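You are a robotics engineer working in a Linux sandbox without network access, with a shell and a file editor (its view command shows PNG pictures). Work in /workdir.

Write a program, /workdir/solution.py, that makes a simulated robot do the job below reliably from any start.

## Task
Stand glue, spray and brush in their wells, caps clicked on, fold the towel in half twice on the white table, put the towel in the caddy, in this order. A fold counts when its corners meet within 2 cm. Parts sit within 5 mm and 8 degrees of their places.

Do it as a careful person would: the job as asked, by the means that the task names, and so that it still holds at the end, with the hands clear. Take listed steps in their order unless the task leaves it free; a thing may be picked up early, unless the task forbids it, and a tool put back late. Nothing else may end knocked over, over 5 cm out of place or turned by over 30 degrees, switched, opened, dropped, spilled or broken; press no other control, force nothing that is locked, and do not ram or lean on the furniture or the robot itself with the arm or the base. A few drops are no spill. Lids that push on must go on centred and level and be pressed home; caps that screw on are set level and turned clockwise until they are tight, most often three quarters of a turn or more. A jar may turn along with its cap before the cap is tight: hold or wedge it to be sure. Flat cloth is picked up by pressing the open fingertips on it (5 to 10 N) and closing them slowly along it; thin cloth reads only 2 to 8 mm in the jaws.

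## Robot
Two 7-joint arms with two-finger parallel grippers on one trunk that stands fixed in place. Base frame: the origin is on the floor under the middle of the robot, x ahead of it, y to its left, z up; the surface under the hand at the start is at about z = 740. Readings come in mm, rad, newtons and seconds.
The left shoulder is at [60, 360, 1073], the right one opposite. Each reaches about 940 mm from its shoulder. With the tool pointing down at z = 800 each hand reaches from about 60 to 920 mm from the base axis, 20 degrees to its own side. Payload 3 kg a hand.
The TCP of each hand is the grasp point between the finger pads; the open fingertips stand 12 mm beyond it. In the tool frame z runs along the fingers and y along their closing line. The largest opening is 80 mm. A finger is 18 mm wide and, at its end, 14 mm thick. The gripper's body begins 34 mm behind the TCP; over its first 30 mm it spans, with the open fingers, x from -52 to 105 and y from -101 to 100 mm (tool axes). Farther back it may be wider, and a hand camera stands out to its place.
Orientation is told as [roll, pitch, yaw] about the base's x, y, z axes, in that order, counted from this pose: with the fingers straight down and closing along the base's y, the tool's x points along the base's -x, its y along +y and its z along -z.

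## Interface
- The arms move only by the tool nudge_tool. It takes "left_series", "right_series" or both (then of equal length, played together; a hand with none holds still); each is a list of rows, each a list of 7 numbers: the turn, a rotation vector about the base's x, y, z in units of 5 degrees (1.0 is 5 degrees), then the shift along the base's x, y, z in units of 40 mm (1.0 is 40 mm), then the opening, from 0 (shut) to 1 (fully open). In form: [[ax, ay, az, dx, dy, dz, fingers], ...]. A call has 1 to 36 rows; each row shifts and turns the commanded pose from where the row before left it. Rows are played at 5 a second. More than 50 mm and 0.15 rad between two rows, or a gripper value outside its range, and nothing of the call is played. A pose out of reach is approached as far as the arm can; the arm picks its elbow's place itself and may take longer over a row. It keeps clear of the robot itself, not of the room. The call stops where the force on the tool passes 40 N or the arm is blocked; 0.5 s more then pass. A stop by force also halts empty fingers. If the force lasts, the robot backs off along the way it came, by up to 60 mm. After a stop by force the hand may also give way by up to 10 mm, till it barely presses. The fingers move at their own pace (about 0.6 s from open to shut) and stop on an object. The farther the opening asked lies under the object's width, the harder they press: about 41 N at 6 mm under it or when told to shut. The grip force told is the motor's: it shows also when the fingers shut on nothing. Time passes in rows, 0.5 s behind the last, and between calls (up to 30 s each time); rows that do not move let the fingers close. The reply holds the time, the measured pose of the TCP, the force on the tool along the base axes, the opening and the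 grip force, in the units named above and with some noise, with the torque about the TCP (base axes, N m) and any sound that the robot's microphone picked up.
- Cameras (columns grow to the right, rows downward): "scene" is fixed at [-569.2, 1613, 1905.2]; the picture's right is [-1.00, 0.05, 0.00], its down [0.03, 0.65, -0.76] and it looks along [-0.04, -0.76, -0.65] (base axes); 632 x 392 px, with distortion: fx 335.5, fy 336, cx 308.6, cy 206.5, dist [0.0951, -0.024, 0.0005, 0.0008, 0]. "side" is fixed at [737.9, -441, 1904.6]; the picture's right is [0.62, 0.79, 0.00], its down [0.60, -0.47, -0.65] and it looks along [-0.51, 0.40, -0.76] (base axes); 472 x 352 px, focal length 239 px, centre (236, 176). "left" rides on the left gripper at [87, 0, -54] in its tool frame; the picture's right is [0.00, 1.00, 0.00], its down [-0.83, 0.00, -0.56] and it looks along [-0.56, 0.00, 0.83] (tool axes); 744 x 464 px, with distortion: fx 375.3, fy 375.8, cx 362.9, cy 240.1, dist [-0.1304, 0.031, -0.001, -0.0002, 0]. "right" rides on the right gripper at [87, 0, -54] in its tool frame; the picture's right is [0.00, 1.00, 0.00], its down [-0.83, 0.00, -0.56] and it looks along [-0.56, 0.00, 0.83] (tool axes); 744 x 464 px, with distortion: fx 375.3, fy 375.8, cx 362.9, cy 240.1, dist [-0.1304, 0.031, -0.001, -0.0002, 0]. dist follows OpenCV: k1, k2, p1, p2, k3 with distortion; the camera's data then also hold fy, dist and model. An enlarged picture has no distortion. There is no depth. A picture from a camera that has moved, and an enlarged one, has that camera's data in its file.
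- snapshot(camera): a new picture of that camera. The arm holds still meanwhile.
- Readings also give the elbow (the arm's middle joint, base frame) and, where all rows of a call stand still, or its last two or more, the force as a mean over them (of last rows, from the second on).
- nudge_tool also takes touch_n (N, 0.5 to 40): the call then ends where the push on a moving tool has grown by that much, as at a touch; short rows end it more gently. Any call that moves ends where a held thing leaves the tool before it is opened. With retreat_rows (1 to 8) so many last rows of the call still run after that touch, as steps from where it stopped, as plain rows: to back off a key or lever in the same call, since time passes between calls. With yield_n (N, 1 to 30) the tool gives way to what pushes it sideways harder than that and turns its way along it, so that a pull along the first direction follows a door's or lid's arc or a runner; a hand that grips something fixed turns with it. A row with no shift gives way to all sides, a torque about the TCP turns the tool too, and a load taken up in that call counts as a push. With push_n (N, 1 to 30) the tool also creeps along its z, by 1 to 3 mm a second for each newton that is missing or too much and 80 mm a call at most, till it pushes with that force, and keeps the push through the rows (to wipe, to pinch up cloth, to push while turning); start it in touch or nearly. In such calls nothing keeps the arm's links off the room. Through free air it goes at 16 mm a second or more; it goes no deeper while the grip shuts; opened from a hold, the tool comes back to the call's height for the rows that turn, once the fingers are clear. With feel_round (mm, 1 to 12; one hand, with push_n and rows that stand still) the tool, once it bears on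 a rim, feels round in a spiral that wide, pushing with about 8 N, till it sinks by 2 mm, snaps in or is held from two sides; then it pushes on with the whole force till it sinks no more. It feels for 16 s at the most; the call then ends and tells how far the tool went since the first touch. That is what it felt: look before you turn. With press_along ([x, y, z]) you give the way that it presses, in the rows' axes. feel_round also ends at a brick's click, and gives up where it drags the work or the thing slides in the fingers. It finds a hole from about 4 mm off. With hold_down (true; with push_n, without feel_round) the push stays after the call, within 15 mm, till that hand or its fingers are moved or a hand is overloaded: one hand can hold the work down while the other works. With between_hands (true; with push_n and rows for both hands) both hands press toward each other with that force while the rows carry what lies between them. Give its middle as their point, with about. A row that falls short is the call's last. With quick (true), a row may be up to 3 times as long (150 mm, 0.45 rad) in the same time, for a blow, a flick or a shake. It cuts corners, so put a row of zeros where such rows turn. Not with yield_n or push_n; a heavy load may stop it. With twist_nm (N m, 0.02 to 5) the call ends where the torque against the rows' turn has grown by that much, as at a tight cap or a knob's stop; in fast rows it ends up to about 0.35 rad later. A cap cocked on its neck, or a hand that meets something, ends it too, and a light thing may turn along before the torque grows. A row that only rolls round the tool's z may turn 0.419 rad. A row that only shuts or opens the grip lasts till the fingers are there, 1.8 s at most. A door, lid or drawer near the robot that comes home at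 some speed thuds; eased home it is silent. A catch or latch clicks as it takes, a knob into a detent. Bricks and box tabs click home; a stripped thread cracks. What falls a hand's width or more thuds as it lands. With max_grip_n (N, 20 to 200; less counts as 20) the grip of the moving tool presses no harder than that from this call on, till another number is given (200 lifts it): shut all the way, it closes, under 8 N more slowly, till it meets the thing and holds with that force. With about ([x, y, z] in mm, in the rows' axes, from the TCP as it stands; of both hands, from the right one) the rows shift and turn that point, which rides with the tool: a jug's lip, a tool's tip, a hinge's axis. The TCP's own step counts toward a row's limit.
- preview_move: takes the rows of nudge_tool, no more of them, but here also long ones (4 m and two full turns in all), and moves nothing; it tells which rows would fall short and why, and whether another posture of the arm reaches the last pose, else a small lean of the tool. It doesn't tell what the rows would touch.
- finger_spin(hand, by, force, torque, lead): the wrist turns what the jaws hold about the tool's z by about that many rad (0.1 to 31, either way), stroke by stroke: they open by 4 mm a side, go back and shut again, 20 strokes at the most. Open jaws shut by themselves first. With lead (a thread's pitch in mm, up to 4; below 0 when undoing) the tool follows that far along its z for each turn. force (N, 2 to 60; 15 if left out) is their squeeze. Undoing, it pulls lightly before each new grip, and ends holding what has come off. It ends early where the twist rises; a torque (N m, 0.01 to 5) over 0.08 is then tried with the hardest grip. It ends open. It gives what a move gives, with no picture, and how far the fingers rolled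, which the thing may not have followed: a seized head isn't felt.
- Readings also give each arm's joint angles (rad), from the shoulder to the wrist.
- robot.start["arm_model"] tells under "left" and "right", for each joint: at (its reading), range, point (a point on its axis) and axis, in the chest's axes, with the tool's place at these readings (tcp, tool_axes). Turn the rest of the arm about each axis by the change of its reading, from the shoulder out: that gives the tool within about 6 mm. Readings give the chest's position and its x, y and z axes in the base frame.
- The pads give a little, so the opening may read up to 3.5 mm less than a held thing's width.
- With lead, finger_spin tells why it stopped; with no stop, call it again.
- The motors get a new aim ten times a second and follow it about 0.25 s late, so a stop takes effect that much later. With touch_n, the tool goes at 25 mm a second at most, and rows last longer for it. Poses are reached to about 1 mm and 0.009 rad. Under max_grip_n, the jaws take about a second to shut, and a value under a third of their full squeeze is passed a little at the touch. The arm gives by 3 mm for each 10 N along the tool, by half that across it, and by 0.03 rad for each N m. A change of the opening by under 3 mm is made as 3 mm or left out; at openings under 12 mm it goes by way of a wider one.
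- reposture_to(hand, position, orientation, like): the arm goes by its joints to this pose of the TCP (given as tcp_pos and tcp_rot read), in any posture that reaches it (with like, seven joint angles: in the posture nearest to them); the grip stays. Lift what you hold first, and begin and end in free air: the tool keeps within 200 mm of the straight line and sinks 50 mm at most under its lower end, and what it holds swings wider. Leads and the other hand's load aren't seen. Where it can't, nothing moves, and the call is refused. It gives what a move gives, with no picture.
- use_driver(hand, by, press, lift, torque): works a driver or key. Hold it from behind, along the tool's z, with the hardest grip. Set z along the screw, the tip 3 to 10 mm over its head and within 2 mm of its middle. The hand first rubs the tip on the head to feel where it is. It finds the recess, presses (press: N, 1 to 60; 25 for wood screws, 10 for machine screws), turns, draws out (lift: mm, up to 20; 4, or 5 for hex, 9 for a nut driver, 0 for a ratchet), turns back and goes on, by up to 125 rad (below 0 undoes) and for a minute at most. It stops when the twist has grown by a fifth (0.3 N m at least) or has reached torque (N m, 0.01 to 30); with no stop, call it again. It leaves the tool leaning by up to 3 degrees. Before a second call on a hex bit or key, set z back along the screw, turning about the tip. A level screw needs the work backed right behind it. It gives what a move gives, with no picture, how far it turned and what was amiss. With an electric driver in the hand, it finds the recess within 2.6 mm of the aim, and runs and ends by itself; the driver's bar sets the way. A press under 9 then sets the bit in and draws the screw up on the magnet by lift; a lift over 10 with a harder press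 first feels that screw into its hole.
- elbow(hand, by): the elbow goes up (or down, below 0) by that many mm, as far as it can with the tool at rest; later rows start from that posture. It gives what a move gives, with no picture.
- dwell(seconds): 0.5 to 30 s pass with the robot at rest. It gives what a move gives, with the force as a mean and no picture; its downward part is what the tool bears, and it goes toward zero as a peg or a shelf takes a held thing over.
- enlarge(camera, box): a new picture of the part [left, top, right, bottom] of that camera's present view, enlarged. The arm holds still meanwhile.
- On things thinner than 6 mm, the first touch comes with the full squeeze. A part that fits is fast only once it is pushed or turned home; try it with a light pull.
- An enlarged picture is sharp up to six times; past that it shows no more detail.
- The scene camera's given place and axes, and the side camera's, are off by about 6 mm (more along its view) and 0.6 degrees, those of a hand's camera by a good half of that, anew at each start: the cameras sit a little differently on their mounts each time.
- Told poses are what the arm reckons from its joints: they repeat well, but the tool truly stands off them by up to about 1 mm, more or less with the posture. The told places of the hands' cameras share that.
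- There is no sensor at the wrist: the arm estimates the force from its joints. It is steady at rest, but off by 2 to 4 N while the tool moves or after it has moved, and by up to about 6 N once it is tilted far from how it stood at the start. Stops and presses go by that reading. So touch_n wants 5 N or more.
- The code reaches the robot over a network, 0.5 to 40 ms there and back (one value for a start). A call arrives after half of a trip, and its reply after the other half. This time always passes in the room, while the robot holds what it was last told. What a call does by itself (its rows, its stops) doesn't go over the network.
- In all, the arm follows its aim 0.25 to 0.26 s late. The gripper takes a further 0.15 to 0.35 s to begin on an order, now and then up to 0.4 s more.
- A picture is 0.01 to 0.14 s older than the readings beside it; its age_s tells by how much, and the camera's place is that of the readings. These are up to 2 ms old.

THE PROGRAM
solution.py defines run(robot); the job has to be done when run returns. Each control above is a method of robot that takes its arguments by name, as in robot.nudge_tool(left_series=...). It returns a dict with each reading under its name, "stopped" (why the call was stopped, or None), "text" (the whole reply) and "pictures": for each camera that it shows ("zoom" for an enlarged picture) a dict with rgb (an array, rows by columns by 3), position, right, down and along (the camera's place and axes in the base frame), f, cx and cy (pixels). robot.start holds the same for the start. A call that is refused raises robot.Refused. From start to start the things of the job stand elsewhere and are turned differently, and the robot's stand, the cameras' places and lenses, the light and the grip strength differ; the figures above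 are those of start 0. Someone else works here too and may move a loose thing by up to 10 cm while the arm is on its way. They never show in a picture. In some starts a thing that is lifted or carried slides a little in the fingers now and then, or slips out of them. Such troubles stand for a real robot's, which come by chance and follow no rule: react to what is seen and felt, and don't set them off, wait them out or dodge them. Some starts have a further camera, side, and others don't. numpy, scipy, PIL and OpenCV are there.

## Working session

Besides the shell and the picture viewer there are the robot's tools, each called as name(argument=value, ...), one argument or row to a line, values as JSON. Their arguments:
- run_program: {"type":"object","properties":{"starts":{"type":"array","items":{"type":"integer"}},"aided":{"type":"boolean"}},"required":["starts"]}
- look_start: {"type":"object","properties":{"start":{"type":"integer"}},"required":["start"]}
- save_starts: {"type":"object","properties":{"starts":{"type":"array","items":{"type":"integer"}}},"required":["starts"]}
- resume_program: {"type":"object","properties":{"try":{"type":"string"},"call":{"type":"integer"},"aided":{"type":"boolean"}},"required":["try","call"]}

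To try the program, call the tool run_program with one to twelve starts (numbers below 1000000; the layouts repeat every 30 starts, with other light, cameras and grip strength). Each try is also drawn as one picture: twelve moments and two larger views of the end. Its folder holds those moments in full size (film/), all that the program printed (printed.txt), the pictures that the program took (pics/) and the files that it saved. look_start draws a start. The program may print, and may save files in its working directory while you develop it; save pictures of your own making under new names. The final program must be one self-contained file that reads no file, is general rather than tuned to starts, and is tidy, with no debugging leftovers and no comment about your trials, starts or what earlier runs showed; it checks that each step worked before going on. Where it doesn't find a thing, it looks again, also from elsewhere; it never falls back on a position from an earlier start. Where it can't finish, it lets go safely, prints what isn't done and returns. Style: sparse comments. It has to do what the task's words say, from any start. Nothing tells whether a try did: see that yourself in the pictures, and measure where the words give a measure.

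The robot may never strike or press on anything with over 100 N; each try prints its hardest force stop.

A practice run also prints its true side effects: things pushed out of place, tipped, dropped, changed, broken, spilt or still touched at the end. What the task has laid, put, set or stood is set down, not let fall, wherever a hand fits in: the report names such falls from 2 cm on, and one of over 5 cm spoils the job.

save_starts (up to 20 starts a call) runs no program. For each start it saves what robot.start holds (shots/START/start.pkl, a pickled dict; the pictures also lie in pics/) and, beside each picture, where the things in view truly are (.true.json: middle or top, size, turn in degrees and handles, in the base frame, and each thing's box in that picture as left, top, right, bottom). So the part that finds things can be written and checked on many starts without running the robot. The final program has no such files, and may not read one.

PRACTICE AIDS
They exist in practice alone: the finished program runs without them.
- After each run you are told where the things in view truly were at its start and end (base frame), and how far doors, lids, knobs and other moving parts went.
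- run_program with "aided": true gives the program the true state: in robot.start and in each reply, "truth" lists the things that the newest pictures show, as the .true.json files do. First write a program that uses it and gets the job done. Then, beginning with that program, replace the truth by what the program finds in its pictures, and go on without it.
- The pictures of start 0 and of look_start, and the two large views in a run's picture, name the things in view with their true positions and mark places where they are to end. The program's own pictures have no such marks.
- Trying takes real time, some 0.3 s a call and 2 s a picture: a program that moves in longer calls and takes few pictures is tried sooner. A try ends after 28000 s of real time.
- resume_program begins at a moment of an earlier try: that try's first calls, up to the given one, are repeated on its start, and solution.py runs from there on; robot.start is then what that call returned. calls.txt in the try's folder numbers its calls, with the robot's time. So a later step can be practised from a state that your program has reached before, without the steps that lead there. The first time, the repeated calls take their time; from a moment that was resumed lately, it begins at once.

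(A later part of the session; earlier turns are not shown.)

```bash
cd /workdir; ls; wc -l src/*.py; cat dev/mk.sh; cat dev/d2.py dev/full.py dev/cap.py dev/xp.py
```

```text
dev
pics
runs
shots
solution.py
src
start0
view
   302 src/a_base.py
   179 src/b_view.py
   362 src/c_things.py
   126 src/d_bench.py
   428 src/e_stow.py
   458 src/f_towel.py
   132 src/g_fold.py
   177 src/h_carry.py
    32 src/i_run.py
  2196 total
#!/bin/bash
cd /workdir; cat src/*.py dev/dbg.py $(for n in "$@"; do echo dev/$n.py; done) > solution.py; python3 dev/lint.py solution.py
I = lambda v: np.round(v).astype(int).tolist()
def tc(g):
    if 'truth' not in g.robot.start: return None
    g.call('snapshot', camera='scene'); return np.array(LAST['towel']['own_corners'])
def spread(c):
    d = c[:, None] - c; return 'spread %.0f / %.0f' % (np.linalg.norm(d[..., :2], axis=2).max(), np.linalg.norm(d, axis=2).max())
def rel(g, note):
    c = tc(g)
    if c is None: return
    m = np.median(c, axis=0); log('REL', note, spread(c), [I(q - at(m, 740)) for q in c], [g.width(h) for h in HANDS])
def pairlog(g, c0, across):
    if c0 is None: return
    c = tc(g); o = np.argsort(-c0 @ toward(across)); w = toward(across - 90)
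    log('STRIP top-bottom', [I(c[min(p, key=lambda k: c0[k] @ w)] - c[max(p, key=lambda k: c0[k] @ w)]) for p in (o[:2], o[2:])])
def take(g, c0, note):
    if c0 is None: return log('TAKE', [g.width(h) for h in HANDS])
    c = tc(g); m = c0[:, 1].mean(); o = sorted(range(4), key=lambda k: (c0[k, 1] > m, -c0[k, 2]))
    log('TAKE', note, [I([c[k, 0] - c0[k, 0], (c[k, 1] - c0[k, 1]) * np.sign(m - c0[k, 1]), c[k, 2] - 740]) for k in o], [g.width(h) for h in HANDS], [round(g.force(h)[2]) for h in HANDS])
def zoomat(g, p, note, cam='scene', r=45):
    v = View(g.call('snapshot', camera=cam)['pictures'][cam]); u = v.project(p)
    z = g.call('enlarge', camera=cam, box=[int(u[0] - r), int(u[1] - .62 * r), int(u[0] + r), int(u[1] + .62 * r)])['pictures']['zoom']['rgb']; cv2.imwrite('pic_%03d_%s_zoom.png' % (_N[0], note), z[..., ::-1])
def resumed(robot):
    g = Rig(robot); g.read = g.call('dwell', seconds=0.5); g.call('snapshot', camera='scene'); robot.start['truth'] = []
    for h in HANDS: g.sync(h); g.jaw[h] = g.width(h) if g.width(h) > 12 else 0
    b = true_bench(g); t = LAST['white tableT']['top']; b.near, b.far, b.right = t[0] - 398, t[0] + 180, t[1] - 338
    b.loose = {}; b.done = set(ORDER)
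    return g, b
SH = {'k': 0}
def draw_sheet(rig, view, sheet):
    ch = Chart(sheet.middle[:2] - 250, sheet.middle[:2] + 250, 1.0)
    im = view.sample(view.rgb, ch.points(742)).copy()
    def ix(p): i = ch.index(p); return int(i[1]), int(i[0])
    for t in sheet.tips:
        p = t.p; cv2.circle(im, ix(p), 3, (0, 255, 0), 2); cv2.putText(im, '%d' % (100 * t.chance), (ix(p)[0] - 35, ix(p)[1] + 15), 0, 0.6, (0, 120, 0), 2)
        for r in t.runs:
            if norm(r) > 120: cv2.line(im, ix(p), ix(p + r), (0, 255, 255), 1)
    c = corners(rig, fresh=False)
    for k, q in enumerate(c if c is not None else ()):
        cv2.circle(im, ix(q), 4, (0, 0, 255), 2); cv2.putText(im, '%d:%d' % (k, q[2] - 740), (ix(q)[0] + 5, ix(q)[1]), 0, 0.6, (0, 0, 255), 2)
    cv2.putText(im, '%.2f %dx%d' % (sheet.area, *sheet.sides), (270, 490), 0, 0.8, (255, 255, 0), 2)
    SH.update(im=im, ix=ix, k=SH['k'] + 1); mark('', [])
    log('SHEET', SH['k'], 'area %.2f' % (sheet.area), np.round(sheet.sides), sheet.middle[:2].round(), np.linalg.norm(sheet.box - sheet.corners, axis=1).round())
def mark(note, pts):
    for p in pts: cv2.circle(SH['im'], SH['ix'](p), 8, (255, 0, 255), 2)
    cv2.putText(SH['im'], note, (10, 490), 0, 0.8, (255, 255, 0), 2)
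    cv2.imwrite('top_%02d.jpg' % SH['k'], SH['im'][..., ::-1])
    if note: log('ACT', note)
def true_bench(g):
    b = Bench(g)
    for t in g.robot.start['truth']: LAST[t['name'] + ('T' if 'top' in t else '')] = t
    if 'caddyT' not in LAST or 'white tableT' not in LAST: g.call('snapshot', camera='scene')
    c = LAST['caddyT']; b.caddy = Caddy((*c['top'][:2], c['yaw']))
    for n in ('glue', 'spray'):
        t = LAST.get(TN[n])
        if t: b.loose[n] = Thing(n, at(t['centre'], 744))
    b.done = {'glue', 'spray', 'brush', 'glue cap', 'spray cap'}; b.loose = {k + '_': v for k, v in b.loose.items()}
    return b
X = {}
def niplog(rig, poses, before): log('NIP', {h[0]: float(v) for h, v in before.items()}, [(rig.width(h), rig.read[h + '_grip_force']) for h in poses])

_job = run
def run(robot):
    try: _job(robot)
    except Exception:
        import traceback; log('CRASH', traceback.format_exc()[-600:].replace('\n', ' | '))
PATIENCE = 4.0
import fcntl
def variant(options):
    with open('/workdir/dev/counter', 'r+') as f:
        fcntl.flock(f, fcntl.LOCK_EX); k = int(f.read()); f.seek(0); f.write(str(k + 1))
    log('VAR', k, options[k % len(options)]); return options[k % len(options)]
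def strip(robot, limit=260):
    g, b = resumed(robot); f = Folder(b)
    b.loose = true_bench(g).loose; b.done = set()
    g.travel("left", vec(430, 280, 1000), tool(-90), FULL, height=930)
    look = f.look
    def limited(*a):
        if g.read['time'] > limit and not X.get('strip'): raise Failed('late')
        return look(*a)
    f.look = limited
    s = f.spread(f.look()); log('FLAT at call', _N[0], g.read['time'])
    f.first_fold(s); X['strip'] = 1
    s = f.look(420); log('FOLDED 1 at call', _N[0], s.sides.round())
    return g, f, s
def peek(g, note, h='left'):
    cv2.imwrite('pic_%03d_%s.jpg' % (_N[0], note), g.call('snapshot', camera=h)['pictures'][h]['rgb'][..., ::-1])
def run(robot):
    try: main(robot)
    except Exception:
        import traceback; log('CRASH', traceback.format_exc()[-400:].replace('\n', ' | '))
```

```bash
cd /workdir; cat src/a_base.py
```

```text
"""Stow glue, spray and brush in the caddy, fold the towel twice and lay it in the tray."""
import contextlib
import functools
import itertools
import math
import re

import cv2
import numpy as np
from scipy import ndimage
from scipy.optimize import least_squares
from scipy.spatial import cKDTree
from scipy.spatial.transform import Rotation

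HANDS = ("left", "right")
SIDE = {"left": 1.0, "right": -1.0}
OTHER = {"left": "right", "right": "left"}
DOWN = np.diag([-1.0, 1.0, -1.0])
UP = np.array([0.0, 0.0, 1.0])
TABLE = 740.0
TIP = 12.0
FULL = 80.0
LENS = np.array([87.0, 0.0, -54.0])


class Failed(Exception):
    """A step that could not be brought about."""


# ---------------------------------------------------------------- geometry

def vec(*v):
    return np.array(v, float)


def norm(v):
    return float(np.linalg.norm(v))


def unit(v):
    return np.asarray(v, float) / max(norm(v), 1e-9)


def at(p, z):
    return vec(p[0], p[1], z)


def heading(v):
    return math.degrees(math.atan2(v[1], v[0]))


def toward(degrees):
    return vec(math.cos(math.radians(degrees)), math.sin(math.radians(degrees)), 0)


def wrap(degrees, period=360.0):
    return (degrees + period / 2) % period - period / 2


def turn(axis, degrees):
    return Rotation.from_rotvec(unit(axis) * degrees, degrees=True).as_matrix()


def tool(yaw=0.0, tilt=0.0, roll=0.0):
    """Tool axes; a positive tilt swings the fingers toward the camera's side."""
    return Rotation.from_euler("xyz", [roll, tilt, yaw], degrees=True).as_matrix() @ DOWN


def twist(a, b):
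    return Rotation.from_matrix(b @ a.T).as_rotvec()


def spun(rotvec):
    return Rotation.from_rotvec(rotvec).as_matrix()


def shoulder(h):
    return vec(60, 360 * SIDE[h], 1073)


def angles(h, p, axes):
    """Yaw, tilt and roll of a tool, the yaw counted within the range of that hand's wrist."""
    roll, tilt, yaw = Rotation.from_matrix(axes @ DOWN).as_euler("xyz", degrees=True)
    middle = heading(p - shoulder(h)) - 45 * SIDE[h]
    return vec(middle + wrap(yaw - middle), tilt, roll)


def stretch(h, p, axes):
    """How far the wrist has to be from the shoulder for this pose."""
    flange = p - 210 * axes[:, 2] - shoulder(h)
    along = flange @ axes[:, 2]
    return math.hypot(norm(flange - along * axes[:, 2]) - 88, along)


def within_reach(h, p, axes, wrist=155):
    middle = heading(p - shoulder(h)) - 45 * SIDE[h]
    return 218 < stretch(h, p, axes) < 692 and abs(angles(h, p, axes)[0] - middle) < wrist


def sweep(h, start, end, count=None):
    """Poses that lead from one pose to another the way round that the wrist allows."""
    a, b = angles(h, *start), angles(h, *end)
    count = count or max(1, math.ceil(max(abs(b - a)) / 40))
    return [(start[0] + f * (end[0] - start[0]), tool(*(a + f * (b - a)))) for f in np.linspace(0, 1, count + 1)[1:]]


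def climb(score, start, steps, rounds):
    """Pattern search for the best score; the steps are halved after each round."""
    best, top = vec(*start), score(vec(*start))
    for moves in (np.diag(steps) / 2 ** k for k in range(rounds)):
        for _ in range(12):
            value, trial = max(((score(best + m), best + m) for m in (*moves, *-moves)), key=lambda t: t[0])
            if value <= top:
                break
            top, best = value, trial
    return best, top


# ---------------------------------------------------------------- motion

class Rig:
    """Absolute, straight moves on top of the robot's relative rows."""

    def __init__(self, robot):
        self.robot = robot
        self.read = robot.start
        self.aim, self.clicks = {}, 0
        self.jaw = {h: min(FULL, self.width(h)) for h in HANDS}
        self.cameras = {}
        for h in HANDS:
            self.sync(h)

    def pos(self, h):
        return vec(*self.read[h + "_tcp_pos"])

    def axes(self, h):
        return Rotation.from_euler("xyz", self.read[h + "_tcp_rot"]).as_matrix() @ DOWN

    def pose(self, h):
        return self.pos(h), self.axes(h)

    def width(self, h):
        return float(self.read[h + "_gripper_width"])

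    def force(self, h):
        return vec(*self.read[h + "_wrist_force"])

    def joints(self, h):
        return vec(*self.read[h + "_joint angles"])

    def sync(self, h):
        self.aim[h] = self.pose(h)

    def call(self, name, **args):
        reply = getattr(self.robot, name)(**args)
        if "left_tcp_pos" in reply:
            self.read = reply
        self.clicks += len(re.findall("heard:.*(?:snap|click)", reply["text"]))
        return reply

    def rows(self, legs, speed, spin):
        """Rows for legs of the form {hand: (position, axes, opening)}; None keeps a value."""
        hands = [h for h in HANDS if any(h in leg for leg in legs)]
        state = {h: (*self.aim[h], self.jaw[h]) for h in hands}
        rows = {h: [] for h in hands}
        for leg in legs:
            count, goal = leg.get("rows", 1), {}
            for h in hands:
                wish = (*leg.get(h, ()), None, None, None)
                goal[h] = tuple(old if new is None else new for old, new in zip(state[h], wish))
                count = max(count, math.ceil(norm(goal[h][0] - state[h][0]) * 5 / leg.get("speed", speed) - 1e-6),
                            math.ceil(norm(twist(state[h][1], goal[h][1])) / spin - 1e-6))
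            for h in hands:
                step = [*np.degrees(twist(state[h][1], goal[h][1])) / (5 * count),
                        *(goal[h][0] - state[h][0]) / (40 * count)]
                jaws = np.linspace(state[h][2], goal[h][2], count + 1)[1:] if leg.get("slow") else [goal[h][2]] * count
                rows[h] += [[*map(float, step), float(np.clip(j / FULL, 0, 1))] for j in jaws]
            state = goal
        return rows

    def play(self, legs, speed=230.0, spin=0.145, **options):
        """Runs the legs; returns why they were stopped, or None."""
        rows = self.rows(legs, speed, spin)
        total = len(next(iter(rows.values())))
        size = math.ceil(total / math.ceil(total / 36))
        for first in range(0, total, size):
            part = {h: r[first:first + size] for h, r in rows.items()}
            reply = self.call("nudge_tool", **{h + "_series": r for h, r in part.items()}, **options)
            stop = reply["stopped"] or ("out of reach" if "hand out of reach" in reply["text"] else None)
            last = re.search(r"stopped in row (\d+)", reply["text"])
            for h, r in part.items():
                p, axes = self.aim[h]
                for row in r:
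                    p = p + 40 * vec(*row[3:6])
                    axes = Rotation.from_rotvec(5 * vec(*row[:3]), degrees=True).as_matrix() @ axes
                self.aim[h] = (p, axes)
                self.jaw[h] = FULL * r[min(int(last[1]) if last else 36, len(r)) - 1][6]
                astray = norm(p - self.pos(h)) > 8 + 0.5 * norm(self.force(h))
                if astray and not stop and "push_n" not in options: log('NOTE desync', h, (p - self.pos(h)).round())  #D
                if stop or astray or "push_n" in options:
                    self.sync(h)
            if stop:
                return stop
        return None

    def move(self, h, p=None, axes=None, jaw=None, **options):
        return self.play([{h: (p, axes, jaw)}], **options)

    def shift(self, h, by, **options):
        return self.move(h, self.aim[h][0] + by, **options)

    def grip(self, h, jaw, **options):
        self.play([{h: (None, None, jaw)}], **options)
        return self.width(h)

    def wait(self, seconds):
        self.call("dwell", seconds=seconds)

    def can(self, legs, stride=1e4):
        """Whether the arms could play the legs; short strides tell it more surely."""
        rows = self.rows(legs, 5 * stride, stride / 300)
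        try:
            return "every row is in reach" in self.call("preview_move", **{h + "_series": r for h, r in rows.items()})["text"]
        except self.robot.Refused:
            return False

    def reaches(self, h, poses):
        return self.can([{h: pose} for pose in poses])

    def route(self, h, start, end, height):
        """Up to a height, across and down."""
        over = [(at(p, max(p[2], height)), axes) for p, axes in (start, end)]
        poses = [over[0], *sweep(h, *over), end]
        return [b for a, b in zip([start, *poses], poses) if norm(a[0] - b[0]) + norm(twist(a[1], b[1])) > 1e-4] or [end]

    def straighten(self, h):
        """Brings an empty arm's elbow back on top once the shoulder has wandered round."""
        for attempt in range(2):
            if abs(self.joints(h)[2]) < 1.1:
                return
            if attempt:
                self.stand_by(h)
            self.move(h, at(self.aim[h][0], max(self.aim[h][0][2], 960)))
            p, axes = self.aim[h]
            swing, yaw = np.radians([-heading(p - shoulder(h)), angles(h, p, axes)[0]]) * SIDE[h]
            with contextlib.suppress(self.robot.Refused):
                self.call("reposture_to", hand=h, position=self.read[h + "_tcp_pos"], orientation=self.read[h + "_tcp_rot"],
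                          like=[float(swing), 0.3, 0, 2.2, 0, 0.9, float(swing + yaw)])
            log('NOTE straightened', h, attempt, self.joints(h).round(1))  #D
            self.sync(h)

    def travel(self, h, p, axes, jaw=None, height=910.0, **options):
        for _ in range(3):
            legs = [{h: pose} for pose in self.route(h, self.aim[h], (p, axes), height)]
            legs[min(1, len(legs) - 1)][h] += (jaw,)
            stop = self.play(legs, **options)
            if not stop:
                return
            if stop != "out of reach" or not self.separate():
                break
        self.shift(h, 30 * UP, speed=60)
        raise Failed(f"the {h} hand was stopped on its way: {stop}")

    def separate(self):
        """Draws raised hands apart if the arms may be in each other's way; tells if it did."""
        close = self.pos("left")[1] - self.pos("right")[1] < 300
        raised = [h for h in HANDS if close and self.pos(h)[2] > 880]
        log('NOTE separate', raised)  #D
        for h in raised:
            self.shift(h, (0, 60 * SIDE[h], 0))
        return bool(raised)

    def stand_by(self, h):
        p = vec(430, 280, 1000) if h == "left" else vec(450, -480, 980)
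        if norm(self.aim[h][0] - p) > 5:
            self.travel(h, p, tool(-90 * SIDE[h]), FULL, height=930)

    def glide(self, poses):
        """Legs that take the hands to their poses together, each in a straight line."""
        return [dict(zip(poses, step)) for step in zip(*(sweep(h, self.aim[h], poses[h], 4) for h in poses))]

    def set_down(self):
        """Sets down what the hands still hold and takes them up."""
        for h in HANDS:
            self.sync(h)
        holding = [h for h in HANDS if self.jaw[h] < 1 and self.width(h) > 0.8]
        if holding:
            drop = min(self.aim[h][0][2] for h in holding) - TABLE - TIP
            self.play([{h: (self.aim[h][0] - drop * UP,) for h in holding}], touch_n=7)
            self.play([{h: (None, None, self.width(h) + 20) for h in holding}])
        self.play([{h: (at(p, max(p[2], 910)),) for h, (p, _) in self.aim.items()}], speed=100)

    def park(self, h):
        self.straighten(h)
        self.travel(h, vec(330, 560 * SIDE[h], 1020), tool(), FULL)

    def look(self, h):
        self.wait(0.5)
        view = View(self.call("snapshot", camera=h)["pictures"][h])
        if h not in self.cameras:
            self.cameras[h] = Camera(view, *self.pose(h))
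        return self.cameras[h].placed(view, *self.pose(h), self.width(h))
```

```bash
cd /workdir; cat src/g_fold.py
```

```text
    # ------------------------------------------------------------ folding

    def midline(self, sheet, way, insets):
        """Middle, heading and length of the line across `way` that halves the towel, less an inset at each end."""
        far, near = sheet.ends(way)
        left, right = ((far[h] + near[h]) / 2 for h in HANDS)
        left, right = left + insets[0] * unit(right - left), right + insets[1] * unit(left - right)
        return (left + right) / 2, heading(left - right) % 360, norm(left - right)

    def fold(self, middle, across, span, lean):
        """Lifts the towel by its midline, turns it parallel to the table's edge and lays it down; tells if both hands kept it."""
        rig = self.rig
        lane = span, lean, 70 - span / 2, 930, max(self.bench.near + 240, 550)
        top, over = at(middle, 930), vec(480, next(self.over_edge(*lane))[0]["left"][0][1] - span / 2, 930)
        self.go([abreast(top, across, span, lean) | {"speed": 110}]
                + [abreast(top + f * (over - top), across + f * (90 - across), span, lean)
                   for f in np.linspace(0, 1, 2 + int(abs(across - 90) / 16))[1:]], speed=130, spin=0.11)
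        log('HANG', [rig.width(h) for h in HANDS]); rel(rig, 'hang')  #D
        kept = self.holding(HANDS)
        legs = next((legs for legs in self.over_edge(*lane) if rig.can(legs, 40)), None) or next(self.over_edge(*lane))
        log('  lane', round(legs[0]['left'][0][1] - span / 2), [angles(h, *legs[1][h]).round().tolist() for h in HANDS], 'beyond', round(self.bench.near - legs[1]['left'][0][0]))  #D
        stop = rig.play(legs, speed=130, spin=0.11) if kept else True
        if stop:
            rig.play(legs[-4:], speed=130, spin=0.11)
        log('LAID', stop); rel(rig, 'laid')  #D
        kept = self.holding(HANDS)
        self.place = (rig.aim["left"][0] + rig.aim["right"][0]) / 2 - (70, 0, 0)
        self.let_go(HANDS, 30, (10, 0, 0))
        return kept

    def hover(self, poses, jaw):
        """Stops just over the poses; returns for each hand where to aim and the force that it reads in free air."""
        rig = self.rig
        self.go(self.approach(poses) + [{h: (p + 14 * UP, None, jaw) for h, (p, _) in poses.items()} | {"speed": 100}])
        return {h: (p + np.clip(rig.aim[h][0] - rig.pos(h), -2, 2), rig.force(h)[2]) for h, (p, _) in poses.items()}

    def bear(self, h, p, free, force):
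        """Sets the fingertips on the cloth with a force."""
        rig = self.rig
        if p is not None:
            rig.move(h, p + UP, speed=30)
        for _ in range(3):
            surplus = rig.force(h)[2] - free - force
            if abs(surplus) < 2:
                break
            rig.shift(h, 0.36 * surplus * UP, speed=25)

    def first_fold(self, sheet):
        middle, across, span = self.midline(sheet, sheet.axis(vec(1, 0, 0)), (16, 16))
        poses = abreast(at(middle, PRESS), across, span, (0, 0))
        mark('fold1', [p for p, _ in poses.values()]); c = tc(self.rig)  #D
        if not self.nip(poses, 44):
            self.let_go(HANDS)
            return False
        kept = self.fold(middle, across, span, (0, 0))
        pairlog(self.rig, c, across)  #D
        return kept

    def bite(self, middle, across, span, choosy):
        """Pinches up both ends of the strip's midline; lets go again unless the left jaws tell of both layers."""
        rig, jaw = self.rig, 41
        poses = abreast(at(middle, PRESS + 3), across, span, LEAN)
        mark('fold2', [p for p, _ in poses.values()]); c = tc(self.rig)  #D
        marks = self.hover(poses, jaw)
        self.bear("right", *marks["right"], 11)
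        rig.grip("right", 0, max_grip_n=20)
        down = {"right": rig.aim["right"]}
        rig.shift("right", 18 * UP, speed=40)
        self.bear("left", *marks["left"], 12)
        rig.grip("left", 0, max_grip_n=20)
        take(rig, c, 'left')  #D
        down["left"] = rig.aim["left"]
        rig.play([abreast(at(middle, 775), across, span, LEAN)], speed=60)
        take(rig, c, 'up')  #D
        if self.holding(HANDS) and (3.45 < rig.width("left") < 4.7 or not choosy):
            return True
        rig.play([down], speed=40)
        self.let_go(HANDS, jaw)
        take(rig, c, 'back')  #D
        return False

    def second_fold(self, sheet):
        for attempt in range(5):
            middle, across, span = self.midline(sheet, sheet.lengthwise(), (38, 12))
            if self.bite(middle, across, span, attempt < 4):
                kept = self.fold(middle, across, span, LEAN)
                rel(self.rig, 'PACKET')  #D
                return kept
            sheet = self.look(420)
            log('AGAIN', sheet.shaped(1), sheet.sides.round(), sheet.blunt().round())  #D
            if not sheet.shaped(1):
                break
        return False

    def even(self, packet):
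        """Whether the layers end together at the packet's open corner, and lie down there."""
        corner, slack = min(packet.box, key=lambda p: p @ vec(1, -1, 0)), self.slack()
        log('EVEN', packet.sides.round(1), round(packet.ragged(corner)), round(100 * packet.creased(corner), 1), 'slack', round(slack, 1))  #D
        return (packet.sides.sum() < 325.5 + slack / 2 and packet.ragged(corner) < 9 + slack
                and packet.creased(corner) < 0.031 + slack / 800 and self.rise(packet, [corner], 330, 145, -12, FULL) < 13 + slack)

    def attempt(self):
        """Spreads the towel and folds it twice; tells if that came out even, and opens it again if not."""
        sheet = self.spread(self.look())
        log('FLAT at call', _N[0], self.rig.read['time'])  #D
        kept = self.first_fold(sheet)
        sheet = self.look(420)
        log('FOLDED 1 at call', _N[0], kept, sheet.shaped(1), sheet.sides.round(), round(sheet.area, 3), sheet.blunt().round())  #D
        if kept and sheet.shaped(1) and self.curl(sheet) < 11 + self.slack():
            kept = self.second_fold(sheet)
            sheet = self.look(420)
            log('FOLDED 2 at call', _N[0], kept, sheet.shaped(2), sheet.sides.round(), round(sheet.area, 3), sheet.blunt().round())  #D
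            if kept and sheet.shaped(2) and self.even(sheet):
                return True
        if sheet.shaped(1, 4) or sheet.shaped(2, 4):
            self.unfold(sheet)
        return False

    def run(self):
        mishaps = 0
        while self.slack() < PATIENCE:
            try:
                if self.attempt():
                    return
            except Failed as trouble:
                log('NOTE mishap', trouble)  #D
                mishaps += 1
                if mishaps > 3:
                    raise
                self.rig.set_down()
        raise Failed("the towel could not be folded evenly")
```

```bash
cd /workdir; cat src/e_stow.py
```

```text
# ---------------------------------------------------------------- glue, spray, brush and caps

GRIP_HEIGHT = {"glue": 55.0, "spray": 66.0, "brush": 62.0, "glue cap": 21.0, "spray cap": 26.0}


def grasp(thing, axes, shallow, lower):
    """The hand's pose for a grip on the thing with these axes."""
    along = GRIP_HEIGHT[thing.name] - lower
    p = thing.place((0, 0, along if thing.lean() < 135 else thing.height - along))
    if 45 < thing.lean() < 135:
        tips = hand_points(0)[hand_points(0)[:, 2] > -11]
        shallow += max(0, 2 - thing.radius - (tips @ axes[2]).min())
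    return p + shallow * axes[:, 2] / axes[2, 2], axes


def easy_yaw(h, p):
    return heading(p - shoulder(h)) - 20 * SIDE[h]


def strain(h, p, axes):
    """How awkward a pose is for the wrist."""
    yaw, tilt, _ = angles(h, p, axes)
    if tilt < 40:
        return abs(yaw - easy_yaw(h, p)) / 60
    aside = abs(wrap(yaw - heading(p - shoulder(h))))
    return abs(aside - 70) / 30 + 10 * (aside > 125)


class Stower:
    def __init__(self, bench):
        self.bench, self.rig, self.hand = bench, bench.rig, "left"
        self.seated, self.hold, self.brush = set(), None, None

    @property
    def held(self):
        thing, pose = self.hold
        return thing.carried(pose, self.pose())

    @held.setter
    def held(self, thing):
        self.hold = thing, self.pose()

    def pose(self):
        return self.rig.pose(self.hand)

    def use(self, h):
        if h != self.hand:
            self.rig.park(self.hand)
            self.hand = h

    # ------------------------------------------------------------ looking

    def survey(self, attempt=0):
        """Finds the caddy again, checks what is stowed and finds what is loose."""
        bench = self.bench
        self.use("left")
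        views = bench.measure_caddy(self.hand, 330 + 40 * min(attempt, 3), -40 * (attempt % 3))
        blank = [np.zeros_like(view.open) for view in views]
        self.brush = max(brush_poses(bench.caddy), key=lambda pose: agreement(pose, views, blank))
        for name in WELLS:
            options = {(): 0.15 if name in bench.done else 0.42,
                       (name,): agreement(self.brush if name == "brush" else stowed(name, bench.caddy), views, blank)}
            if name in SHOULDERS:
                options[name, name + " cap"] = agreement(stowed(name, bench.caddy, True), views, blank)
            log('  stowed?', name, np.round(list(options.values()), 2))  #D
            bench.done = bench.done - {name, name + " cap"} | set(max(options, key=options.get))
        self.seated = bench.done & {*self.seated, *WELLS} - ({"brush"} if self.brush.lean() > 5 else set())
        bench.loose = {}
        for name in ORDER:
            if name not in bench.done:
                self.find(name, views)

    def find(self, name, views):
        thing = find_thing(name, views, self.bench.caddy, self.bench.things(name))
        if thing:
            self.bench.loose[name] = thing
        log('  found', name, thing and (thing.centre().round(1), round(thing.lean()), round(heading(thing.axes[:, 2]))))  #D

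    def search(self, name):
        """Looks round the caddy for a thing that isn't in it, and again from nearer where it has fallen over."""
        bench = self.bench
        for radius, way in itertools.product((170, 380), (0, 90, 180, 270)):
            if name not in bench.loose:
                p = bench.caddy.place(at(vec(0, 30, 0) + radius * toward(way), TABLE))
                self.find(name, bench.vantages(self.hand, np.clip(p, (330, -400, 0), (760, 700, TABLE)), [(0, 15, 420)]))
        if name not in bench.loose:
            raise Failed(f"the {name} was not found")
        thing = bench.loose[name]
        if name != "brush" and thing.lean() > 10 or abs(bench.caddy.local(thing.centre())[:2]).max() > 80:
            yaw = wrap(heading(thing.axes[:, 2]) + 40, 180) - 40 if thing.lean() > 10 else 0
            self.find(name, bench.vantages(self.hand, thing.centre(), [(yaw, -8, 250), (yaw - 90 * np.sign(yaw + 40), 0, 250)]))
        return bench.loose[name]

    # ------------------------------------------------------------ planning

    def goal(self, name):
        """Where the thing's foot ends, and how far above that it first meets something."""
        if name in WELLS:
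            return self.bench.caddy.well(name), BLOCK - FLOOR
        bottle = self.bench.standing()[name.split()[0]]
        return bottle.place((0, 0, SHOULDERS[bottle.name])), bottle.height - SHOULDERS[bottle.name]

    def grips(self, thing, h):
        """Poses in which the fingers get round the thing, each with a cost."""
        lean, top = thing.lean(), heading(thing.axes[:, 2])
        if abs(lean - 90) > 78:
            wishes = [(0, easy_yaw(h, thing.p) + a, -15 * (lean > 90)) for a in range(-105, 106, 15)]
        else:
            wishes = [(0.3 * abs(tilt + min(lean, 15)), top + 180, tilt) for tilt in (-15, -8, -2, 12)]
            wishes += [(2, top, tilt) for tilt in (0, 15, 30)]
        things = self.bench.things(thing.name)
        holds = [(0, 0), (4, 0), (10, 0)] if abs(lean - 90) > 45 else [(0, 0), (3, 0)] + [(0, 14), (0, 35)] * (thing.name in WELLS)
        for (cost, yaw, tilt), (shallow, lower) in itertools.product(wishes, holds):
            pick = grasp(thing, tool(yaw, tilt), shallow, lower)
            rooms = [self.bench.room(pick, 2 * thing.radius + more, things, margin) for more, margin in ((18, 2), (4, 2), (18, 9))]
            if min(rooms[:2]) > 1 and within_reach(h, at(pick[0], 850), pick[1]):
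                yield cost + shallow + lower / 4 + 2 * (rooms[2] < 1) + strain(h, *pick), pick

    def options(self, thing, h, lean, centres):
        """Grips, each with a pose of the hand that has the thing at one of the places with that lean; the best first."""
        found = []
        for (cost, pick), centre in itertools.product(self.grips(thing, h), centres):
            spin = turn(pick[1][:, 1] if thing.lean() > 168 else np.cross(thing.axes[:, 2], UP), thing.lean() - lean)
            for a in range(0, 360, 15):
                whole = turn(UP, a) @ spin
                place = (centre + whole @ (pick[0] - thing.centre()), whole @ pick[1])
                # The brush's square handle jams in its well unless it is square to the caddy.
                askew = abs(wrap(heading(place[1][:, 1]) - self.bench.caddy.pose[2], 90)) * (thing.name == "brush" and not lean)
                if place[1][2, 0] > -0.4 and place[1][2, 2] < -0.02 and strain(h, *place) < 3 and askew < 25:
                    swing = abs(angles(h, *place)[0] - angles(h, *pick)[0]) / (60 if thing.lean() < 12 else 200)
                    found.append((cost + strain(h, *place) + swing + max(askew - 7, 0) / 3, pick, place))
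        things = [other for other in self.bench.things(thing.name) if lean or other.name != thing.name.split()[0]]
        for strict in (True, False):
            for _, pick, place in sorted(found, key=lambda option: option[0])[:400]:
                rooms = [self.bench.room(place, 2 * thing.radius + 18, things, margin) for margin in (3, 9)]
                if (rooms[1] > 5) == strict and rooms[0] > 2:
                    yield pick, place

    def direct(self, thing, h):
        if thing.lean() < 135:
            for pick, place in self.options(thing, h, 0, [self.goal(thing.name)[0] + thing.height / 2 * UP]):
                yield pick, place, [self.hover(thing.carried(pick, place), place)]

    def indirect(self, thing, h):
        """Ways to lay it down in the open so that it can be taken to its place from there."""
        bench = self.bench
        lean = 112 if thing.lean() > 135 else 90 if thing.lean() > 45 else 0
        height = thing.height / 2 if lean == 0 else thing.radius + 0.2 * (lean - 90)
        centres = [bench.caddy.place((x, y, FLOOR + height + 7 * (lean > 90)))
                   for x, y in ((0, -10), (-40, -40), (40, -40), (-40, 30), (40, 30))]
        for pick, place in itertools.islice(self.options(thing, h, lean, centres), 150):
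            laid = thing.carried(pick, place)
            then = resting(thing.name, bench.caddy, (*laid.centre()[:2], heading(laid.axes[:, 2]))[:3 if lean else 2])
            if bench.headroom(laid.skin() + 3 * UP, bench.things(thing.name), 10) > 0 and any(
                    cost < 3 and pose[1][:, 0] @ then.axes[:, 2] > -0.5 for cost, pose in self.grips(then, h)):
                yield pick, place, [(place[0] + 30 * UP, place[1])]

    def plan(self, thing, ways):
        """The first of the ways that an arm can go, or None."""
        rig = self.rig
        for h in HANDS:
            for pick, place, before in itertools.islice(ways(thing, h), 24):
                self.use(h)
                if rig.reaches(h, rig.route(h, rig.aim[h], pick, 910) + rig.route(h, pick, *before, 880) + [place]):
                    log('  plan', ways.__name__, h, angles(h, *pick).round(), angles(h, *place).round())  #D
                    return pick, place
        return None

    def skin(self, thing, pose):
        return np.vstack([pose[0] + hand_points(2 * thing.radius) @ pose[1].T, thing.skin()])

    def hover(self, thing, pose):
        """From the hand's pose on a thing, a pose in which the camera sees both the thing and its place."""
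        foot, entry = self.goal(thing.name)
        p, axes = pose[0] - thing.p + foot + (entry + 26) * UP, pose[1]
        if axes[2, 2] < -0.7:
            return p, axes
        things = self.bench.things(thing.name)
        return max(((p + d * axes[:, 1] - 65 * at(axes[:, 2], 0), axes) for d in (-55, 55)),
                   key=lambda aside: self.bench.headroom(self.skin(thing.carried(pose, aside), aside), things, 15))

    # ------------------------------------------------------------ handling

    def take(self, thing, pick):
        """Looks once more from just above, and grips."""
        rig, h, name = self.rig, self.hand, thing.name
        rise = thing.discs()[:, 2].max() + TIP + 22 - pick[0][2]
        rig.travel(h, pick[0] + max(rise, 50) * UP, pick[1], 2 * thing.radius + 18)
        view = rig.look(h)
        hidden = covered(view, [other for other in self.bench.things(name) if other.height > thing.height or other.lean() < 45])
        seen = thing.refined(view, np.diag([3, 3, 0, 0, 0, 0.05 * (45 < thing.lean() < 135)]), thing.centre(), hidden)
        log('  pre', name, (seen.p - thing.p).round(1), round(agreement(seen, [view], [hidden]), 2)); cmp(rig, seen); show(view, [seen], None, 'pre')  #D
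        if agreement(seen, [view], [hidden]) < 0.4:
            raise Failed(f"the {name} is no longer where it was seen")
        spin = seen.axes @ thing.axes.T
        p, axes = seen.p + spin @ (pick[0] - thing.p), spin @ pick[1]
        rig.move(h, at(p, seen.discs()[:, 2].max() + TIP + 6), axes, speed=80)
        if rig.move(h, p + rig.aim[h][0] - rig.pos(h), touch_n=8) and rig.pos(h)[2] > p[2] + 3:
            raise Failed(f"the fingers met something beside the {name}")
        rig.grip(h, 0)
        self.held = seen
        if not self.holds():
            rig.grip(h, max(2 * thing.radius + 18, rig.width(h) + 8))
            raise Failed(f"the fingers missed the {name}")
        view = rig.look(h)
        self.held = self.by_foot(seen.refined(view, self.play_in_hand(3, 0.03, 0.008), self.pose()[0]), view)
        cmp(rig, self.held); show(view, [self.held], None, 'held')  #D

    def holds(self):
        return self.hold is not None and -4 < self.rig.width(self.hand) - 2 * self.held.radius < (2.5, 7)[self.held.name == "brush"]

    def play_in_hand(self, level, upward, swing):
        """The shifts and turns that are likely for a thing between the pads."""
        axes = self.pose()[1]
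        moves = np.zeros((4, 6))
        moves[:3, :3] = 1.5 * axes[:, 1], level * unit(np.cross(axes[:, 1], UP)), upward * UP
        moves[3, 3:] = swing * axes[:, 1]
        return moves

    def by_foot(self, held, view):
        return held.refined(view, np.c_[held.axes[:, :2].T, np.zeros((2, 3))], held.p, span=(-1, 12))

    def gauge(self, view):
        """Finds out whether the held thing has slid in the fingers."""
        held = self.held
        if not self.holds():
            raise Failed(f"the {held.name} slipped out")
        (pivot, axes), blank = self.pose(), np.zeros_like(view.open)
        view.tones["red"] |= view.tones["pink"]
        moves = self.play_in_hand(1, 1, math.radians(1))[1:]
        sunk = BLOCK - held.p[2] + 15 if held.name in WELLS else -1

        def score(q):
            return held.moved(q @ moves, pivot).match(view, blank)[0] * (1 - 0.003 * (abs(q[0]) + abs(q[2])))

        start = max((vec(0, -d, 0) for d in range(0, 26, 2)), key=score)
        now = held.moved(climb(score, start, (2, 2, 4), 3)[0] @ moves, pivot)
        now = now.refined(view, self.play_in_hand(1, 3, 0.03), pivot, span=(sunk, 85))
        log('  gauge', (now.p - held.p).round(1), round(np.degrees(norm(twist(held.axes, now.axes))), 1), round(agreement(held, [view], [blank]), 2), round(agreement(now, [view], [blank]), 2)); cmp(self.rig, held); show(view, [held], self.bench.caddy, 'hover')  #D
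        moved = (now.p - held.p) @ axes[:, 2] > 2.5 or held.p[2] - now.p[2] > 4 or norm(twist(held.axes, now.axes)) > 0.12
        if moved: log('  support', round(held.support(view, now), 2))  #D
        if moved and held.support(view, now) < 0.6:
            log('NOTE slid', (now.p - held.p).round(0), round(np.degrees(norm(twist(held.axes, now.axes))))); cmp(self.rig, now)  #D
            self.held = self.by_foot(now, view) if sunk < 0 else now

    def carry(self, end):
        """Takes the held thing to a pose of the hand, as low as is safe."""
        rig, h, start, held = self.rig, self.hand, self.pose(), self.held
        things = self.bench.things(held.name)
        for height in np.arange(max(start[0][2] + 15, end[0][2]), 960, 10):
            poses = rig.route(h, start, end, height)
            steps = [(a[0] + f * (b[0] - a[0]), spun(f * twist(a[1], b[1])) @ a[1])
                     for a, b in zip(poses, poses[1:]) for f in np.linspace(0, 1, 7) if a[0][2] == b[0][2]]
            room = min((self.bench.headroom(self.skin(held.carried(start, pose), pose), things, 8) for pose in steps), default=99)
            if room > (20 if height < 875 else 8) and rig.reaches(h, poses):
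                return rig.travel(h, *end, height=height, speed=130, spin=0.11)
        raise Failed(f"there is no way to carry the {held.name}")

    def target(self, view):
        """Where the held thing's foot is to end, from a close picture."""
        bench, held = self.bench, self.held
        if held.name in WELLS:
            caddy = bench.caddy.centred(view, held.name, covered(view, [held, *bench.things(held.name)]))
            if caddy is None:
                log('NOTE no well')  #D
                caddy = bench.caddy.refined(view)
            if caddy is None:
                raise Failed("the well is no longer where it was seen")
            bench.caddy = caddy
            return caddy.well(held.name)
        bottle = bench.standing()[held.name.split()[0]]
        hidden = covered(view, [held])
        seen = bottle.refined(view, np.diag([1.5, 1.5, 0, 0, 0, 0]), bottle.p, hidden, span=(55, 200))
        log('  bottle', (seen.p - bottle.p).round(1), round(agreement(seen, [view], [hidden]), 2))  #D
        if agreement(seen, [view], [hidden]) < 0.3:
            raise Failed(f"the {bottle.name} is no longer where it was seen")
        return seen.place((0, 0, SHOULDERS[bottle.name]))

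    def steer(self, foot, gaps):
        """Brings the held thing upright over a place in steps, each making good the arm's lag."""
        rig, h = self.rig, self.hand
        for k, gap in enumerate(gaps):
            (p, axes), held = self.pose(), self.held
            spin = spun(np.cross(held.axes[:, 2], UP))
            wish = foot + gap * UP + spin @ (p - held.p) + at(rig.aim[h][0] - p, 0) * (k > 0)
            if rig.move(h, wish, spin @ (rig.aim[h][1] if k else axes), **({"speed": 70} if norm(wish - p) > 30 else {"touch_n": 9})):
                break
        log('  off', (self.held.p - foot).round(1), round(self.held.lean(), 1)); cmp(rig, self.held, True)  #D

    def lower(self, foot, force):
        self.rig.shift(self.hand, (foot[2] - self.held.p[2] - 0.3 * force) * UP, touch_n=force, speed=20 if force < 10 else 10)
        log('  left', round(self.held.p[2] - foot[2], 1))  #D

    def insert(self):
        """Feels the held thing into its place; returns whether it went in."""
        rig, h, name = self.rig, self.hand, self.held.name
        view = rig.look(h)
        self.gauge(view)
        foot, entry, clicks = self.target(view), self.goal(name)[1], rig.clicks
        self.steer(foot, (entry + 17, entry + 9, entry + 3))
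        self.lower(foot, 9)
        if self.held.p[2] > foot[2] + 4 and rig.clicks == clicks:
            self.gauge(rig.look(h))
        if self.held.p[2] > foot[2] + 6 and rig.clicks == clicks:
            rig.play([{h: (), "rows": 10}], push_n=8, feel_round=5, press_along=[0, 0, -1])
            log('NOTE felt', round(self.held.p[2] - foot[2], 1))  #D
        inside = self.held.p[2] < foot[2] + (19 if name in WELLS else 7) or rig.clicks > clicks
        for force in (14, 22) if inside and name not in WELLS else ():
            if rig.clicks == clicks:
                self.lower(foot, force)
        if rig.clicks > clicks:
            self.seated.add(name)
        return inside

    def release(self):
        rig, h, held = self.rig, self.hand, self.held
        rig.play([{h: (None, None, 2 * held.radius + 12), "rows": 3, "slow": True}])
        self.hold = None
        if held.name == "brush" and held.lean() < 45:
            (p, axes), wide = rig.aim[h], 2 * held.radius + 34
            back = p - 24 * at(axes[:, 2], 0)
            rig.grip(h, wide)
            if self.bench.room((back, axes), wide, self.bench.things(held.name)) > 2:
                rig.move(h, back, speed=60)
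        rig.move(h, at(rig.aim[h][0], 900), speed=100)

    def set_down(self, pose):
        self.carry((pose[0] + 30 * UP, pose[1]))
        self.rig.move(self.hand, pose[0] - 4 * UP, touch_n=7)
        self.release()

    def stow(self, thing, pick, place):
        self.take(thing, pick)
        home = self.pose()
        try:
            for _ in range(3):
                self.carry(self.hover(self.held.carried(self.pose(), place), place))
                if self.insert():
                    self.bench.done.add(thing.name)
                    return self.release()
                self.rig.shift(self.hand, 25 * UP, speed=60)
        finally:
            if self.holds():
                self.set_down(home)

    def touch(self, thing, p, force, then=(0, 0, 0)):
        """Presses the shut fingertips on a point of a thing from above, where they have room to go on by a step."""
        rig, h, p, things = self.rig, self.hand, p + TIP * UP, self.bench.things(thing.name)
        for a, tilt in sorted(itertools.product(range(-120, 121, 20), (0, 20, 40)), key=lambda wish: abs(wish[0]) + 9 * wish[1]):
            axes = tool(easy_yaw(h, p) + a, tilt)
            if all(self.bench.room((q + 8 * UP, axes), 0, things) > 0 for q in (p, p + then)) and rig.reaches(
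                    h, rig.route(h, rig.aim[h], (p, axes), 910)):
                rig.travel(h, p + 20 * UP, axes, 0)
                return rig.move(h, p - 12 * UP, touch_n=force, speed=15)
        raise Failed("the fingers can't get there")

    def press_home(self, name):
        bottle = self.bench.standing()[name.split()[0]]
        top, clicks = bottle.place((0, 0, bottle.height)), self.rig.clicks
        self.touch(bottle, top, 28)
        if self.pose()[0][2] - TIP < top[2] + 1.5 or self.rig.clicks > clicks:
            self.seated.add(name)
        log('NOTE pressed', self.rig.clicks - clicks, name in self.seated)  #D
        self.clear()

    def draw(self, thing, p, way, force):
        """Draws a thing along by a fingertip on its top."""
        self.touch(thing, p, force + 1, way)
        self.rig.shift(self.hand, way, speed=20, push_n=force, press_along=[0, 0, -1])
        self.clear()

    def draw_out(self, thing):
        """Draws a thing that the fingers can't get round away from the caddy's walls."""
        caddy, p = self.bench.caddy, thing.centre()
        way = 40 * unit(caddy.place((0, -20, p[2])) - p) * (1 if caddy.level(p) > TABLE else -1)
        log('NOTE draw out', thing.name)  #D
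        self.draw(thing, p + (thing.radius if abs(thing.lean() - 90) < 45 else thing.height / 2) * UP, way, 5)

    def right_brush(self):
        top = self.brush.place((0, 0, self.brush.height))
        log('NOTE right brush', top.round()); tr(self.rig, 'brush')  #D
        self.draw(self.brush, top, at(self.brush.p - top, 0), 4)
        tr(self.rig, 'brush')  #D

    def advance(self, name):
        """One step toward having a thing in its place."""
        if name in self.bench.done:
            return self.right_brush() if name == "brush" else self.press_home(name)
        thing = self.search(name)
        if plan := self.plan(thing, self.direct):
            self.stow(thing, *plan)
        elif plan := self.plan(thing, self.indirect):
            self.take(thing, plan[0])
            self.set_down(plan[1])
        else:
            self.draw_out(thing)

    def clear(self):
        """Sets down whatever the hand still holds, and takes the hand up."""
        rig, h = self.rig, self.hand
        if self.holds():
            rig.move(h, at(rig.aim[h][0], PRESS), touch_n=7)
            rig.grip(h, rig.width(h) + 20)
        self.hold = None
        rig.move(h, at(rig.aim[h][0], max(910, rig.aim[h][0][2])), speed=100)

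    def run(self):
        bench, name = self.bench, ORDER[0]
        tries, snags = dict.fromkeys(ORDER, 0), dict.fromkeys(ORDER, 0)
        self.rig.park(OTHER[self.hand])
        while True:
            self.survey(tries[name] * (name not in bench.done))
            due = [name for name in ORDER if name not in self.seated]
            if not due:
                return
            name = min((name for name in due if name in WELLS or name.split()[0] in bench.done), key=lambda name: snags[name] // 2)
            tries[name] += 1
            if tries[name] > 10:
                raise Failed(f"the {name} could not be put in place")
            log('=== ', name)  #D
            try:
                self.advance(name)
            except Failed as trouble:
                log('TROUBLE', trouble); tr(self.rig, name)  #D
                snags[name] += 1
                self.clear()
```

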